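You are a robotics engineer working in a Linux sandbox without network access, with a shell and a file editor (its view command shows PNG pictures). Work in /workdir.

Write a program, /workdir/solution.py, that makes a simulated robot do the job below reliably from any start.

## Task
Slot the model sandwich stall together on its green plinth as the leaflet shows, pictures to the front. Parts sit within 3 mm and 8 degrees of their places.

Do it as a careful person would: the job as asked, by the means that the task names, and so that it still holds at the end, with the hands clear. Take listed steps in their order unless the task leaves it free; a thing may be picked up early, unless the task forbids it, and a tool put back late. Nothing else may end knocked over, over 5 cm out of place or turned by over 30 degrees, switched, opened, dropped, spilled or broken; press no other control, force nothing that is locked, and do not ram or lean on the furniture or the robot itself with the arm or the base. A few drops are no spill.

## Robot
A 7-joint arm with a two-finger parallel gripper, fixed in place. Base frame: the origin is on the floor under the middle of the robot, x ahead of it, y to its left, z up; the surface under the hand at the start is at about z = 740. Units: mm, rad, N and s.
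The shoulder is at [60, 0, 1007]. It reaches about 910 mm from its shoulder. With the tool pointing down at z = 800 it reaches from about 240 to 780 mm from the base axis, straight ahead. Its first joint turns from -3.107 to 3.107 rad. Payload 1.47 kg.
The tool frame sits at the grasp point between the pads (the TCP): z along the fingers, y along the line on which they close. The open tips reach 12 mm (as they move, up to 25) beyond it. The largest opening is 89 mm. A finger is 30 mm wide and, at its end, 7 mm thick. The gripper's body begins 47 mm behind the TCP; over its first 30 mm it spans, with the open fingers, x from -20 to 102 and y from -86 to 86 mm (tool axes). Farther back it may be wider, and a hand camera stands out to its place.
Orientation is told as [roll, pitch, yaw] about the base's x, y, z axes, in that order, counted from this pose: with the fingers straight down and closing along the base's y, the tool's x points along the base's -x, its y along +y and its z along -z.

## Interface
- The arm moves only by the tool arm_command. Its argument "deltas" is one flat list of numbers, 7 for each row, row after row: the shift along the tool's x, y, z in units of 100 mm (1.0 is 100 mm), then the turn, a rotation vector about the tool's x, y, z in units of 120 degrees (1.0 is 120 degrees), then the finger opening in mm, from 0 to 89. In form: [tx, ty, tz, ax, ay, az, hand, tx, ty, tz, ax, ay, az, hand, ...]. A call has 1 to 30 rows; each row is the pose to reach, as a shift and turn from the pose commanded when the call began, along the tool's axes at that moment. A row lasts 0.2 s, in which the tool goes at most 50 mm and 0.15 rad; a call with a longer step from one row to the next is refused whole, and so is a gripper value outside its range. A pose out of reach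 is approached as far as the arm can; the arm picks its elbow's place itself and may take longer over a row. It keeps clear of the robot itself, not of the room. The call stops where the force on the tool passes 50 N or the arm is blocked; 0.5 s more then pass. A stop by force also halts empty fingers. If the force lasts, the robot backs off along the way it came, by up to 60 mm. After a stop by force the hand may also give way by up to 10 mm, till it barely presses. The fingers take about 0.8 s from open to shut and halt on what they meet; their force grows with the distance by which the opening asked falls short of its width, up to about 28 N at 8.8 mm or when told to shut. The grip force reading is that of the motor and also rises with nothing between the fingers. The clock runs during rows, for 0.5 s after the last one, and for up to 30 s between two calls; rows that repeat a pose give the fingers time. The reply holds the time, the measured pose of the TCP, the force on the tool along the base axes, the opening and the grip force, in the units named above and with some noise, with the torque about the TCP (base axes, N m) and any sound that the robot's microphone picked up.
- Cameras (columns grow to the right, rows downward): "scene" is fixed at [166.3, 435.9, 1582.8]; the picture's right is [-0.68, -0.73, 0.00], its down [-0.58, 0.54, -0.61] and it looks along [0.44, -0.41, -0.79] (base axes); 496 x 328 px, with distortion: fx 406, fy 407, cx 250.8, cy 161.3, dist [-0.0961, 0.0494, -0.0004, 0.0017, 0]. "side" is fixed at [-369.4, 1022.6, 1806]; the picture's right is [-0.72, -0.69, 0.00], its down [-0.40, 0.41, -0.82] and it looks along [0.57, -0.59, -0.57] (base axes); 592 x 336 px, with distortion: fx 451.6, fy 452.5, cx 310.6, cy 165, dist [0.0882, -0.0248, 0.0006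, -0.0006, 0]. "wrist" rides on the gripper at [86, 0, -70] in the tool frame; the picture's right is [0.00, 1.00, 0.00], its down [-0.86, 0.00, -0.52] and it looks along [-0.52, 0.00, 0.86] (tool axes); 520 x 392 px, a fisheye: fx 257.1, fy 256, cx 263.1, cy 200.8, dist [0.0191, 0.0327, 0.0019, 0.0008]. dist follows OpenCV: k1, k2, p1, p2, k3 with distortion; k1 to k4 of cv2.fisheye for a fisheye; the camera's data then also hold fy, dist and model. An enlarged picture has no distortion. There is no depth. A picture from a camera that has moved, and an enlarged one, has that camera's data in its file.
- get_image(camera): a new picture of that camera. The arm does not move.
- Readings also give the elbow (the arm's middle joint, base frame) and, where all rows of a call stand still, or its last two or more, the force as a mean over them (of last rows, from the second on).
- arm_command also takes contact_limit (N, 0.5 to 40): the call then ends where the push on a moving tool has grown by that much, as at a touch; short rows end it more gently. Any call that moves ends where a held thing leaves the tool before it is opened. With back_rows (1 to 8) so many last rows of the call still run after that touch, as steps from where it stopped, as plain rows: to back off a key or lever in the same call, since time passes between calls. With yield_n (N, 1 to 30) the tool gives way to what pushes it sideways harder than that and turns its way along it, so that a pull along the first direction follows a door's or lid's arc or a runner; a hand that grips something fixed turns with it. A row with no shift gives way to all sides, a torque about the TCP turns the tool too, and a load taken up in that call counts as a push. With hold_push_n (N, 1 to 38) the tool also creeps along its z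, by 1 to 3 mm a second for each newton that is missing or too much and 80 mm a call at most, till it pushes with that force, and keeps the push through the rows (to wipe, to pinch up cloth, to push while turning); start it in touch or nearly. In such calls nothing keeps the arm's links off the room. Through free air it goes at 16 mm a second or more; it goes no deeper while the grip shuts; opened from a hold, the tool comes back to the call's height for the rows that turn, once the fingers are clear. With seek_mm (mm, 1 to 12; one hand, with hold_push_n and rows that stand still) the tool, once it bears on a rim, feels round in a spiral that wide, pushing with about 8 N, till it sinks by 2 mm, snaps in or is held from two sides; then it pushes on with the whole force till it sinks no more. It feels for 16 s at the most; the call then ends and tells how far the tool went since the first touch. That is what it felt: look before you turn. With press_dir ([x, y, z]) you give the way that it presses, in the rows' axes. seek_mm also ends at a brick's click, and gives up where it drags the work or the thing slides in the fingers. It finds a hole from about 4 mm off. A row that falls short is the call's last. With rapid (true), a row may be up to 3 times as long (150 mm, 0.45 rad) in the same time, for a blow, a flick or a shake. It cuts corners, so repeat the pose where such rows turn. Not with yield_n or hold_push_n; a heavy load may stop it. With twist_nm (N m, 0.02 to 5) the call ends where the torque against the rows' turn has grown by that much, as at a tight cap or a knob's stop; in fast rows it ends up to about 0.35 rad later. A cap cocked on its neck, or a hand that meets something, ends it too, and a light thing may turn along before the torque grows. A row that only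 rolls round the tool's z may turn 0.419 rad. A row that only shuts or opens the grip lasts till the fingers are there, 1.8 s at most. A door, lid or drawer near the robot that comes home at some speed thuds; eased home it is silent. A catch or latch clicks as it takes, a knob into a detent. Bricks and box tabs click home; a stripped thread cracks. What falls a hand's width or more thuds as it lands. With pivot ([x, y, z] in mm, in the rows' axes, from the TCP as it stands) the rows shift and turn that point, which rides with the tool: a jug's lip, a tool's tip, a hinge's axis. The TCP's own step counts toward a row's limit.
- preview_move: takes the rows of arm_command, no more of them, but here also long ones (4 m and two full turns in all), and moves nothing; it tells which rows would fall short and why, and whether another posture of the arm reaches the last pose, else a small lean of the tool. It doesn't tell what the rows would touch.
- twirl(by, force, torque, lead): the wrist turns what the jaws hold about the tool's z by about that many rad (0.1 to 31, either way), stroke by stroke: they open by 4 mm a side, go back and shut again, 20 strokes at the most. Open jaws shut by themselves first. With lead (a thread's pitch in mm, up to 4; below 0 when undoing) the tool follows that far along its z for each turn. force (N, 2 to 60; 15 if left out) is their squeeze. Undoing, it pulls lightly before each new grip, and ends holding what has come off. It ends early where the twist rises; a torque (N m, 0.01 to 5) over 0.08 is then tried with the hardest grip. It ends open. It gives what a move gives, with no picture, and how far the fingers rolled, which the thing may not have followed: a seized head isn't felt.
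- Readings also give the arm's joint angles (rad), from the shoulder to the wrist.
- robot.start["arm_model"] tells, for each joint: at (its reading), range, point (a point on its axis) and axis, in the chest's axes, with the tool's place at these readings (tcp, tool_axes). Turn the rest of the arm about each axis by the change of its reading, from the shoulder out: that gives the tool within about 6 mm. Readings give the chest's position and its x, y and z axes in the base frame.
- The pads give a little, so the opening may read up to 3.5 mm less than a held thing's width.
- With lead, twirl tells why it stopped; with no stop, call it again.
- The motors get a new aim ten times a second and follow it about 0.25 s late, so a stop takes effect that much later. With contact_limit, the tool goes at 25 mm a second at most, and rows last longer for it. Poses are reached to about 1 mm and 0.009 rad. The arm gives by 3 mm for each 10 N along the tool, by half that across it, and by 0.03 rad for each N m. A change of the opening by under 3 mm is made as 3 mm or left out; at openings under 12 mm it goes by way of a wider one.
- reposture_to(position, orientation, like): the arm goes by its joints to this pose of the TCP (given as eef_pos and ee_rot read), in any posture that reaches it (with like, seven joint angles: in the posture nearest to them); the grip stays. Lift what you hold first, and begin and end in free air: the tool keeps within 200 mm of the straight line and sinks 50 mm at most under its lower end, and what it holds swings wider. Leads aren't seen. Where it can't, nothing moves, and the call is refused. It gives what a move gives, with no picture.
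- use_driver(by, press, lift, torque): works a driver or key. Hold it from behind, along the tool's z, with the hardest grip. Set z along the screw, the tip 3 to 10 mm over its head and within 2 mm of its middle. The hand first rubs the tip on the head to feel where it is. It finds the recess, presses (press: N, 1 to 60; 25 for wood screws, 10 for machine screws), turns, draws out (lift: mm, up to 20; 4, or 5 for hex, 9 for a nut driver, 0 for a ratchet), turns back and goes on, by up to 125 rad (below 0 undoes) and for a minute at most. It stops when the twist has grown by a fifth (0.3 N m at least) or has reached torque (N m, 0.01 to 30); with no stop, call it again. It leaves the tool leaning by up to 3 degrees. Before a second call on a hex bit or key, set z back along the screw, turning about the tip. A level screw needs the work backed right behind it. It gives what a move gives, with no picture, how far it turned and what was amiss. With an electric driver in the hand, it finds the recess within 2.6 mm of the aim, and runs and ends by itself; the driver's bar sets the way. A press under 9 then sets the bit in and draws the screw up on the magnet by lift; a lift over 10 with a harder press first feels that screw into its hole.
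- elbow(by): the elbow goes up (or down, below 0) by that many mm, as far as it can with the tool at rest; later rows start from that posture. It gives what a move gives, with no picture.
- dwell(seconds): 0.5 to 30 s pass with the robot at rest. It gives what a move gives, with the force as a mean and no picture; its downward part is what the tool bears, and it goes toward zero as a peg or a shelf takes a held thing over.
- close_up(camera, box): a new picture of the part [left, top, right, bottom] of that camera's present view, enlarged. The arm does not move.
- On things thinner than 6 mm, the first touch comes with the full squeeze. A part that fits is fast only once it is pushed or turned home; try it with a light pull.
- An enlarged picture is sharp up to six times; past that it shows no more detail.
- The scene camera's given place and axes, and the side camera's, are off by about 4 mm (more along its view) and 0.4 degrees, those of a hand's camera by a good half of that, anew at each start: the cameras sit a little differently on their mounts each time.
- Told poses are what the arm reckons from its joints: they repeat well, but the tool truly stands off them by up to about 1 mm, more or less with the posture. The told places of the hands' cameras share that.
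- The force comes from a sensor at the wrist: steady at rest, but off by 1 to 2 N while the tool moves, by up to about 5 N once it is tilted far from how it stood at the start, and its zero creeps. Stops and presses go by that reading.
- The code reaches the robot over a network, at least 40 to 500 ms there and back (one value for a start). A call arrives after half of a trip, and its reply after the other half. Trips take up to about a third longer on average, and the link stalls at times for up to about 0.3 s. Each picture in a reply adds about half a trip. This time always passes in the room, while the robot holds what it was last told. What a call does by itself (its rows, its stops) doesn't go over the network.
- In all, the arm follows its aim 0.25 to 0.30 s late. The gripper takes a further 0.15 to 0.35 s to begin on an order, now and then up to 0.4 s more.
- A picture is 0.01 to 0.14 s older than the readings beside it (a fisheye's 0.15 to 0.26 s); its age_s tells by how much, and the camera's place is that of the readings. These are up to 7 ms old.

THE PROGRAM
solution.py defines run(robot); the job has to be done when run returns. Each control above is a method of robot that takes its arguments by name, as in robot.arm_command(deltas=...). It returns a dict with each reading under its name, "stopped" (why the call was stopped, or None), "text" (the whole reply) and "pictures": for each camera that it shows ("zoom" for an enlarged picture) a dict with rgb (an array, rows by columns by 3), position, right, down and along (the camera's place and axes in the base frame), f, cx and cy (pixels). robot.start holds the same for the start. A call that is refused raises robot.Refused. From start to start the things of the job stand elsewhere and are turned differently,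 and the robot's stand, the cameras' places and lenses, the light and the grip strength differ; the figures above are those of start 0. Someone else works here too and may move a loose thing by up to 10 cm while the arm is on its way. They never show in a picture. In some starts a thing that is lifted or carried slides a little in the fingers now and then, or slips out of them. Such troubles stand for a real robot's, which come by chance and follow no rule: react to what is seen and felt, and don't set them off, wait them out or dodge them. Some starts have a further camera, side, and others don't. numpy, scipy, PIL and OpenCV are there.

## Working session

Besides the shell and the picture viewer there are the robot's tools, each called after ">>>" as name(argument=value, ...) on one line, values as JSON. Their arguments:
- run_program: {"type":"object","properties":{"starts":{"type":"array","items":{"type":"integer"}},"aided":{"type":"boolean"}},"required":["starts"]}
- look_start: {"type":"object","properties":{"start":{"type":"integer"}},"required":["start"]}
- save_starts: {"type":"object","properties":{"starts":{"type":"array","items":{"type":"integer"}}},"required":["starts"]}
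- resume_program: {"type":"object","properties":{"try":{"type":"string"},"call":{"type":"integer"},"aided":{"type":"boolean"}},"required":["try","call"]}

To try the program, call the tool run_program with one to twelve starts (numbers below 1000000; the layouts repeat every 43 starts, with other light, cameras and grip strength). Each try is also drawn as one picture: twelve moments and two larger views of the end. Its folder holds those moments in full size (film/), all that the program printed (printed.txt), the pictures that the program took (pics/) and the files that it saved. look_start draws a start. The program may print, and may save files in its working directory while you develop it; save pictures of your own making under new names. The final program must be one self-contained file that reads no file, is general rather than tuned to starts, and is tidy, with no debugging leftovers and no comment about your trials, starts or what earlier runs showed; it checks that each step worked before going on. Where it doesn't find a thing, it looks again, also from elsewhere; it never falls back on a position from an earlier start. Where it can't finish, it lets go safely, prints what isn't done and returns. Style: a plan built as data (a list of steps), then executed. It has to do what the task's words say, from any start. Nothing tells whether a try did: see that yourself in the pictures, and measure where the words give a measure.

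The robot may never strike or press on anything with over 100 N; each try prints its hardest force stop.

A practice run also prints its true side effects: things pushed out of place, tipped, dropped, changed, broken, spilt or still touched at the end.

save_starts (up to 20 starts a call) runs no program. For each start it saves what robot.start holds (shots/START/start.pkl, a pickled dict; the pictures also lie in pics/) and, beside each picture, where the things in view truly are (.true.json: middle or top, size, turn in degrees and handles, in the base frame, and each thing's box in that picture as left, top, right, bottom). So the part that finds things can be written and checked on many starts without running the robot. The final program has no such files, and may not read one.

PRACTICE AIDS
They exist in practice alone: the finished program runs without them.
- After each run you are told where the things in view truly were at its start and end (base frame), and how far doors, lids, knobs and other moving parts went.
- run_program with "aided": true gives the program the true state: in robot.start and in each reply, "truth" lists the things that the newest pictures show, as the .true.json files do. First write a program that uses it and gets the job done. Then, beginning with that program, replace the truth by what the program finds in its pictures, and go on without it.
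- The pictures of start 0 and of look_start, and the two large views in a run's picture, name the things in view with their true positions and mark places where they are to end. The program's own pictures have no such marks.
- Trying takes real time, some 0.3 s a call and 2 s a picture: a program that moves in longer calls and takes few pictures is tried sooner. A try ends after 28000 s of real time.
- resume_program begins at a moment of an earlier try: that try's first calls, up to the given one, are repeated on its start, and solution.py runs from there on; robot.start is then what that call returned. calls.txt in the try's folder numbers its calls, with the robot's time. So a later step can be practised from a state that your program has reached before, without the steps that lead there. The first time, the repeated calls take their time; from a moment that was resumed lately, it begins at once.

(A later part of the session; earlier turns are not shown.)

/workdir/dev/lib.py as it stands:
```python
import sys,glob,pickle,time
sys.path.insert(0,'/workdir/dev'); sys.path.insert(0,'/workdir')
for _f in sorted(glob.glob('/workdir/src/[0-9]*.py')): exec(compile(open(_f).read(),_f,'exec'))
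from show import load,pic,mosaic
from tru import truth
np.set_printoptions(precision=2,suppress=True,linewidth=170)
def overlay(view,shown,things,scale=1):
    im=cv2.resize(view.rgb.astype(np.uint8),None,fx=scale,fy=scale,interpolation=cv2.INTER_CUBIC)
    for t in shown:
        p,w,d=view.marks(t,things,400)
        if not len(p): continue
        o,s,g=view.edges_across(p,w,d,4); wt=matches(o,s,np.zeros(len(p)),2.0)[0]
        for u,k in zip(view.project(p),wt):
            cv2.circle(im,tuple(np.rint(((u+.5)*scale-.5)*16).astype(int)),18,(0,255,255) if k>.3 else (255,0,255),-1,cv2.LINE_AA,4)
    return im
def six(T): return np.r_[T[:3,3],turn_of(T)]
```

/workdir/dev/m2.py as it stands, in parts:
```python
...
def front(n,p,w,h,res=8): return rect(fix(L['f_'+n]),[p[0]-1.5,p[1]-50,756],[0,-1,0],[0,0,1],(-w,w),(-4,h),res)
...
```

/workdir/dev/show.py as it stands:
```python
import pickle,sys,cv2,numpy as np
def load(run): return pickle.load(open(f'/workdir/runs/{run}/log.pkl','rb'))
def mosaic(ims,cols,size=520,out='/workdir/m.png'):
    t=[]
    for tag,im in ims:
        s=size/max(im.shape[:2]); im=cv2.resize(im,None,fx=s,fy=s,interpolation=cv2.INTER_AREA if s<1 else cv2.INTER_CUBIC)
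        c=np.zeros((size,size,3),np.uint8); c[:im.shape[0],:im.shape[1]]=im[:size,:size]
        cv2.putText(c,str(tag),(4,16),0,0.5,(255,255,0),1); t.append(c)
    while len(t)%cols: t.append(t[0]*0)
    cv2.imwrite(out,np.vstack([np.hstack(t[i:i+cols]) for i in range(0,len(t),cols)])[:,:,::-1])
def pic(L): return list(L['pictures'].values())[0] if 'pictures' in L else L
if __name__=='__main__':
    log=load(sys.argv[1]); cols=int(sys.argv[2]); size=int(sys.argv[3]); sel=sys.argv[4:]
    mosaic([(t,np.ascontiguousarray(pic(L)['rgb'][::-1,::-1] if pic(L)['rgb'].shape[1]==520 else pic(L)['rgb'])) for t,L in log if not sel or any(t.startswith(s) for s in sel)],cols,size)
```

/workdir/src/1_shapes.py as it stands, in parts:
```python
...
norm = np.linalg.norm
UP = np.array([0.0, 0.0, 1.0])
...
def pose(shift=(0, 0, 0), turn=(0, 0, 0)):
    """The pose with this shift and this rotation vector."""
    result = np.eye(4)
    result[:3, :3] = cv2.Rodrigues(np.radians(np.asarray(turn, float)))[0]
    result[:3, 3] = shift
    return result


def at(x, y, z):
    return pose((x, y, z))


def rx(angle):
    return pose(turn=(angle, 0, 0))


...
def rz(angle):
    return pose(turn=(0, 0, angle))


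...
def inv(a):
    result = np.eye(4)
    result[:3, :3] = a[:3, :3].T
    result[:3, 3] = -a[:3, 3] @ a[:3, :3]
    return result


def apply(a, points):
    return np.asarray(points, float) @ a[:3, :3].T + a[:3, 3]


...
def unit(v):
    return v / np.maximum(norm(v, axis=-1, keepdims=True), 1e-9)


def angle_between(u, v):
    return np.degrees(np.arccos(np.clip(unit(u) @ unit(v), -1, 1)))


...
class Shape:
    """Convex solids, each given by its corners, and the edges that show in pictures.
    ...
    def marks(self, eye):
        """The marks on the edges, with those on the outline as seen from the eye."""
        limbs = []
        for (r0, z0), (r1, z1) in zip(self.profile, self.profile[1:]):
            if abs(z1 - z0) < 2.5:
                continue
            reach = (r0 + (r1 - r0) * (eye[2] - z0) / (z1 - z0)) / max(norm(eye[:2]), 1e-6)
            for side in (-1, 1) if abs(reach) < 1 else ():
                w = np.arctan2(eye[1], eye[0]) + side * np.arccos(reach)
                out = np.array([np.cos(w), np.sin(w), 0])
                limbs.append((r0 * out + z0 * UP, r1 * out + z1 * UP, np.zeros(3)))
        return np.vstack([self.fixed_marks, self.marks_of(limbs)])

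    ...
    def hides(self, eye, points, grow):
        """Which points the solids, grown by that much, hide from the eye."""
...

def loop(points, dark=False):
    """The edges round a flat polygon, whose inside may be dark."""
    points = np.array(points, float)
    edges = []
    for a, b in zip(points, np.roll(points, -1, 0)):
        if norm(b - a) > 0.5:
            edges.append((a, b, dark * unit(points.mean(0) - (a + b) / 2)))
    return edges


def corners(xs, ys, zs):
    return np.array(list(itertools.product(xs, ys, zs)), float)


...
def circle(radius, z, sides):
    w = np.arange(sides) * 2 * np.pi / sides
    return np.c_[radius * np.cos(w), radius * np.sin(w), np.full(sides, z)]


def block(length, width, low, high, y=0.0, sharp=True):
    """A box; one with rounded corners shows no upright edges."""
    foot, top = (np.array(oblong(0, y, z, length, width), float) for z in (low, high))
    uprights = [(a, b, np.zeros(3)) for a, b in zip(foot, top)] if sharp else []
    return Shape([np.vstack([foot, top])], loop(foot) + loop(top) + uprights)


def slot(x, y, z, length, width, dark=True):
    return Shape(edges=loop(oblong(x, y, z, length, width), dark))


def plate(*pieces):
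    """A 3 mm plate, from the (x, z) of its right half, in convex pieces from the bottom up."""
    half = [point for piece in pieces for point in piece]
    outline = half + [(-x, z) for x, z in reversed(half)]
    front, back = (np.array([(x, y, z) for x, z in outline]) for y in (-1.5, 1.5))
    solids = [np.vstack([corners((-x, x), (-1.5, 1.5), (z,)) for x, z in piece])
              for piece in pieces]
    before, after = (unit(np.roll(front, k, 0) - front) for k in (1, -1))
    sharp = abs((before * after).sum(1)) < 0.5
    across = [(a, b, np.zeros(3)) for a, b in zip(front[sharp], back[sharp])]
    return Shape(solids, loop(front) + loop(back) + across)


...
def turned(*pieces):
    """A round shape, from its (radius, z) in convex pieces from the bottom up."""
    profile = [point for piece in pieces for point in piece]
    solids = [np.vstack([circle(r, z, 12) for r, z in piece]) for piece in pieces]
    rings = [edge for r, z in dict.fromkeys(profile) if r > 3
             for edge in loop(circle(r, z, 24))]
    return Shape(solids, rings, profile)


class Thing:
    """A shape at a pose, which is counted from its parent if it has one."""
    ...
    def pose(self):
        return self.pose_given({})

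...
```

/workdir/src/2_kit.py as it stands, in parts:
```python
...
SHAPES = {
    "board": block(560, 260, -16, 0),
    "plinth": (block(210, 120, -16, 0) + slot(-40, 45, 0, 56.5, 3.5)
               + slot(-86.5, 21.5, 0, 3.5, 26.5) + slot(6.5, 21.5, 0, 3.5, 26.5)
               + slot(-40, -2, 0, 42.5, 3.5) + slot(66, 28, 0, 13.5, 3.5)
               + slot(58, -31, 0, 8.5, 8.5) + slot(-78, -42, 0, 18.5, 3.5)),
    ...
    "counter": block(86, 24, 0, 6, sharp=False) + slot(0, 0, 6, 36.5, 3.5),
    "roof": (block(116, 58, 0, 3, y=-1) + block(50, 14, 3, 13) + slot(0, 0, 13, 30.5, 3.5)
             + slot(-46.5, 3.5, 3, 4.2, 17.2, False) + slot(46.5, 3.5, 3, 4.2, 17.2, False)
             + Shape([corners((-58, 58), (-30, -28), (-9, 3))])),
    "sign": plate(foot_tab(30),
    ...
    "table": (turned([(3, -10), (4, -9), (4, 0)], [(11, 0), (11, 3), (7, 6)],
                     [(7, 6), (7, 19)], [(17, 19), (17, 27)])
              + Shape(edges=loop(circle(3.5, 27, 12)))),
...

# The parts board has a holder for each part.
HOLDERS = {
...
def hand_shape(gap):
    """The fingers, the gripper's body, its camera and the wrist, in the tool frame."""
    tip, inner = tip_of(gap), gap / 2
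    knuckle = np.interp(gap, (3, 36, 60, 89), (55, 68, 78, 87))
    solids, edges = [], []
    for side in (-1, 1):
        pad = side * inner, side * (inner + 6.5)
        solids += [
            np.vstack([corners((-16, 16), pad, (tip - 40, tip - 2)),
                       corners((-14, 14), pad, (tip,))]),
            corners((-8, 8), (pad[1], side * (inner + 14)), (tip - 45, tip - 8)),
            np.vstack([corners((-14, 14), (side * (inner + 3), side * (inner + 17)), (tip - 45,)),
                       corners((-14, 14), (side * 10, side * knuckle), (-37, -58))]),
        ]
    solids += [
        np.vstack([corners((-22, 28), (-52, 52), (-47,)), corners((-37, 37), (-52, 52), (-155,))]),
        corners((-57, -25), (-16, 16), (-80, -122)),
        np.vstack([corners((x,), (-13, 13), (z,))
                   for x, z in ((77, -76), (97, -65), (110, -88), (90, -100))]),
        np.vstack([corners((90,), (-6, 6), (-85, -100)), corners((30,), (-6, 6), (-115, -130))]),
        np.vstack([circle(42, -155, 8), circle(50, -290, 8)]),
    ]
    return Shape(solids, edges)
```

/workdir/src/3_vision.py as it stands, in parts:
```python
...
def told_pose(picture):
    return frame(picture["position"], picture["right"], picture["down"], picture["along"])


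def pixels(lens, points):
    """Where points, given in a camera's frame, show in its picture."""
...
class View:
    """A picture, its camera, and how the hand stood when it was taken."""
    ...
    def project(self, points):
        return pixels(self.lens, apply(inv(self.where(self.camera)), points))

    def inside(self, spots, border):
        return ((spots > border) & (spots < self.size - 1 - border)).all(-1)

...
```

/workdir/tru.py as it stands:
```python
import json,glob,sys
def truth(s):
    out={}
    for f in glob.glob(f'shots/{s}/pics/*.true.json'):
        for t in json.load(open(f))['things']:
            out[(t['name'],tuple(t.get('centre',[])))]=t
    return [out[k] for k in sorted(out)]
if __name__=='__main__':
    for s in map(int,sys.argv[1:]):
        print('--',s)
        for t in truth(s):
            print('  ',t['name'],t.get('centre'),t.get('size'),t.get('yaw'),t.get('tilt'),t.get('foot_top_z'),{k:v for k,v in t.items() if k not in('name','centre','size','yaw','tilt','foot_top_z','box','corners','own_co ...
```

```bash
cd /workdir/src && python3 - <<'E'
s=open('2_kit.py').read()
s=s.replace('''    "roof": (block(116, 58, 0, 3, y=-1) + block(50, 14, 3, 13) + slot(0, 0, 13, 30.5, 3.5)
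             + slot(-46.5, 3.5, 3, 4.2, 17.2, False) + slot(46.5, 3.5, 3, 4.2, 17.2, False)
             + Shape([corners((-58, 58), (-30, -28), (-9, 3))])),''','''    "roof": (block(116, 56, 0, 3) + block(50, 13, 3, 13.5) + slot(0, 0, 13.5, 30.5, 3.5)
             + slot(-46.5, 4, 3, 4.2, 17.2, False) + slot(46.5, 4, 3, 4.2, 17.2, False)
             + Shape([corners((-58, 58), (-29.5, -28), (-9, 3))],
                     [edge((-58, -29.5, 3), (58, -29.5, 3))])),''')
s=s.replace('''[(7, 6), (7, 19)], [(17, 19), (17, 27)])''','''[(7, 6), (7, 19)], [(17, 19), (16.8, 26.7)])''')
s=s.replace('''        pad = side * inner, side * (inner + 6.5)
        solids += [
            np.vstack([corners((-16, 16), pad, (tip - 40, tip - 2)),
                       corners((-14, 14), pad, (tip,))]),
            corners((-8, 8), (pad[1], side * (inner + 14)), (tip - 45, tip - 8)),
''','''        pad, back = (side * inner, side * (inner + 6.5)), side * (inner + 13.3)
        edges += [edge((15.5, pad[1], tip - 18), (15.5, pad[1], tip - 4)),
                  edge((15.5, pad[1] - side * 0.7, tip - 2.6), (15.5, pad[0] + side * 2, tip - 2.6)),
                  edge((8, back, tip - 30), (8, back, tip - 13.5)),
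                  edge((8, back - side * 0.7, tip - 12.5), (8, back - side * 5, tip - 12.5))]
        solids += [
            np.vstack([corners((-15.5, 15.5), pad, (tip - 40, tip - 2)),
                       corners((-13.5, 13.5), pad, (tip,))]),
            corners((-8, 8), (pad[1], back), (tip - 45, tip - 9)),
''')
open('2_kit.py','w').write(s)
s=open('1_shapes.py').read()
s=s.replace('''def loop(points, dark=False):
    """The edges round a flat polygon, whose inside may be dark."""
    points = np.array(points, float)
    edges = []
    for a, b in zip(points, np.roll(points, -1, 0)):
        if norm(b - a) > 0.5:
            edges.append((a, b, dark * unit(points.mean(0) - (a + b) / 2)))
    return edges
''','''def edge(start, end, dark=(0, 0, 0)):
    return np.array([start, end, dark], float)


def loop(points, dark=False):
    """The edges round a flat polygon, whose inside may be dark."""
    points = np.array(points, float)
    return [edge(a, b, dark * unit(points.mean(0) - (a + b) / 2))
            for a, b in zip(points, np.roll(points, -1, 0)) if norm(b - a) > 0.5]
''')
s=s.replace("limbs.append((r0 * out + z0 * UP, r1 * out + z1 * UP, np.zeros(3)))","limbs.append(edge(r0 * out + z0 * UP, r1 * out + z1 * UP))")
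s=s.replace("[(a, b, np.zeros(3)) for a, b in zip(foot, top)]","[edge(a, b) for a, b in zip(foot, top)]")
s=s.replace("[(a, b, np.zeros(3)) for a, b in zip(front[sharp], back[sharp])]","[edge(a, b) for a, b in zip(front[sharp], back[sharp])]")
s=s.replace('''    rings = [edge for r, z in dict.fromkeys(profile) if r > 3
             for edge in loop(circle(r, z, 24))]
    return Shape(solids, rings, profile)''','''    rings = [loop(circle(r, z, 24)) for r, z in dict.fromkeys(profile) if r > 3]
    return Shape(solids, itertools.chain(*rings), profile)''')
open('1_shapes.py','w').write(s)
s=open('2_kit.py').read()
s=s.replace('''# The parts board has a holder for each part.''','''# Colours, as the logarithms of red and of blue over green, at a point of each part.
COLOURS = {
    "plinth": ((-0.2, -0.55), (60, 0, 0)), "table": ((0.05, -0.08), (0, 0, 19)),
    "parasol": ((0.6, -1.3), (0, 0, 56)),
}

# The parts board has a holder for each part.''')
open('2_kit.py','w').write(s)
E
cat >> 3_vision.py <<'E'


def edge_maps(view, slack):
    """For eight directions, how well an edge runs so within slack pixels of each place."""
    smooth = cv2.GaussianBlur(view.rgb, (0, 0), 0.9)
    dx, dy = (cv2.Sobel(smooth, cv2.CV_32F, *order) / 8 for order in ((1, 0), (0, 1)))
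    tensor = ((dx + 1j * dy) ** 2).mean(2)
    strength = abs(tensor) / (abs(tensor) + (3 * view.faint) ** 2)
    maps = [strength * np.exp(3 * (np.cos(np.angle(-tensor) - k * np.pi / 4) - 1)) for k in range(8)]
    maps = [cv2.GaussianBlur(maximum_filter(m, 2 * slack + 1), (0, 0), 0.7 * slack) for m in maps]
    return np.array(maps) - 0.6 * cv2.GaussianBlur(np.mean(maps, 0), (0, 0), 3 * slack)


def tints(view):
    """The logarithms of red and of blue over green."""
    logs = np.log(cv2.GaussianBlur(view.rgb, (0, 0), 1.5) + 4)
    return logs[..., ::2] - logs[..., 1:2]


def search(view, thing, rests, places, most=6):
    """The likeliest poses of a thing that lies in one of the rests at one of the places."""
    camera = view.where(view.camera)
    spots = view.project(places)
    places = places[view.inside(spots, 3)]
    if not len(places):
        return []
    scale = view.lens["f"] / np.median(norm(places - view.eye, axis=1))
    maps = edge_maps(view, max(1, round(scale * max(2.0, thing.shape.radius / 25))))
    colour, spot = COLOURS[thing.name]
    alike = np.exp(-((tints(view) - colour) ** 2).sum(2) / (2 * (0.15 + 0.2 * norm(colour)) ** 2))

    def lookup(points):
        found = np.rint(pixels(view.lens, points)).astype(int)
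        return np.clip(found, 0, view.size - 1).T[::-1]

    seen = apply(inv(camera), places)
    size = int(scale * thing.shape.radius) | 1
    promise = maximum_filter(alike, size) * cv2.blur(maps.max(0), (2 * size, 2 * size))
    promise = promise[tuple(lookup(seen))]
    keep = promise > 0.3 * np.percentile(promise, 99.5)
    places, seen = places[keep], seen[keep].astype(np.float32)
    cells = np.unique(np.floor(places[:, :2] / 140), axis=0, return_inverse=True)[1].ravel()
    found = []
    for cell, rest in itertools.product(np.unique(cells), rests):
        here = np.flatnonzero(cells == cell)
        middle = places[here].mean(0)
        eye = apply(inv(rest), view.eye - middle)
        marks = thing.shape.marks(eye)
        marks = marks[::max(1, len(marks) // 110)]
        marks = marks[~thing.shape.hides(eye, marks[:, :3], -0.15)]
        points = apply(rest, marks[:, :3])
        ways = (view.project(middle + points + marks[:, 3:6] @ rest[:3, :3].T)
                - view.project(middle + points))
        bins = np.rint(np.arctan2(ways[:, 1], ways[:, 0]) * 8 / np.pi).astype(int) % 8
        rows, columns = lookup(seen[here, None] + (points @ camera[:3, :3]).astype(np.float32))
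        tint = alike[tuple(lookup(seen[here] + apply(rest, spot) @ camera[:3, :3]))]
        score = maps[bins[:, None], rows, columns].mean(0) * (0.3 + tint)
        found += [(score[k], pose(places[here[k]]) @ rest) for k in np.argsort(-score)[:2]]
    best = []
    for _, where in sorted(found, key=lambda item: -item[0]):
        middle = apply(where, thing.shape.centre)
        if all(norm(middle - apply(other, thing.shape.centre)) > 12
               or angle_between(where[:3, 2], other[:3, 2]) > 35 for other in best):
            best.append(where)
        if len(best) == most:
            break
    return best


def lying(shape, tilts, step):
    """The shape tilted so and turned all round, resting on z = 0 with its centre over the origin."""
    result = []
    for tilt in tilts:
        x, y, _ = apply(rx(tilt), shape.centre)
        rest = at(-x, -y, -apply(rx(tilt), shape.skin)[:, 2].min()) @ rx(tilt)
        turns = [0] if shape.profile and tilt % 180 == 0 else range(0, 360, step)
        result += [rz(turn) @ rest for turn in turns]
    return result


def grid(centre, reach, step):
    steps = np.arange(-reach, reach + 0.1, step)
    return centre + corners(steps, steps, (0,))
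E
cat > ../dev/v5.py <<'E'
from lib import *
for s in list(range(0,52,3)):
    st=pickle.load(open(f'/workdir/shots/{s}/start.pkl','rb')); p=st['pictures']['scene']
    hand=Thing('hand',hand_shape(89),at(0,0,3000)); cam=Thing('scene',None,told_pose(p)); v=View(p,cam,hand)
    pl=Thing('plinth',SHAPES['plinth']); t0=time.time()
    r=search(v,pl,lying(pl.shape,[0],6),grid(np.array([550,0,756]),400,5))
    tr=[t for t in truth(s) if t['name']=='stall plinth'][0]['centre']
    u=v.project(apply(at(*tr)@rz(-90),(60,0,8))).astype(int); u2=v.project(apply(at(*tr)@rz(-90),(-40,-20,8))).astype(int)
    print(s,six(r[0])-[*tr,0,0,0],six(r[1])[[0,1,5]]-[*tr[:2],0],round(time.time()-t0,1),tints(v)[u[1],u[0]],tints(v)[u2[1],u2[0]],round(float(v.faint),2))
E
cd ../dev && python3 v5.py
```

```text
Traceback (most recent call last):
  File "/workdir/dev/v5.py", line 7, in <module>
    tr=[t for t in truth(s) if t['name']=='stall plinth'][0]['centre']
       ~~~~~~~~~~~~~~~~~~~~~~~~~~~~~~~~~~~~~~~~~~~~~~~~~~^^^
IndexError: list index out of range
```

```bash
cd /workdir && sed -i "s#glob.glob(f'shots#glob.glob(f'/workdir/shots#" tru.py && cd dev && python3 v5.py
```

```text
0 [  0.   0.   8.  -0.  -0. -90.] [ -15. -120.   84.] 4.2 [-0.08 -0.55] [ 0.1  -0.13] 1.14
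3 [  0.  -5.   8.  -0.  -0. -90.] [ -15. -130.   84.] 3.8 [-0.08 -0.55] [ 0.1  -0.13] 1.12
6 [  0.   0.   8.  -0.  -0. -90.] [ -15.    5. -102.] 3.1 [-0.1  -0.48] [ 0.08 -0.07] 0.96
9 [  5. -10.   8.  -0.  -0. -90.] [ -10.  -10. -102.] 3.9 [-0.16 -0.49] [ 0.04 -0.05] 0.72
12 [  0.   0.   8.  -0.  -0. -90.] [ 15.  -5. -78.] 4.0 [-0.13 -0.49] [ 0.06 -0.07] 0.66
15 [ -5.  -5.   8.  -0.  -0. -90.] [ -20.   -5. -102.] 3.9 [-0.1  -0.51] [ 0.08 -0.11] 1.2
18 [  0.   5.   8.  -0.  -0. -90.] [ -15.    5. -102.] 3.6 [-0.13 -0.47] [ 0.05 -0.07] 0.65
21 [  5.   5.   8.  -0.  -0. -90.] [-10.   0. -96.] 3.8 [-0.09 -0.55] [ 0.08 -0.13] 0.98Traceback (most recent call last):
  File "/workdir/dev/v5.py", line 7, in <module>
    tr=[t for t in truth(s) if t['name']=='stall plinth'][0]['centre']
       ~~~~~~~~~~~~~~~~~~~~~~~~~~~~~~~~~~~~~~~~~~~~~~~~~~^^^
IndexError: list index out of range
```

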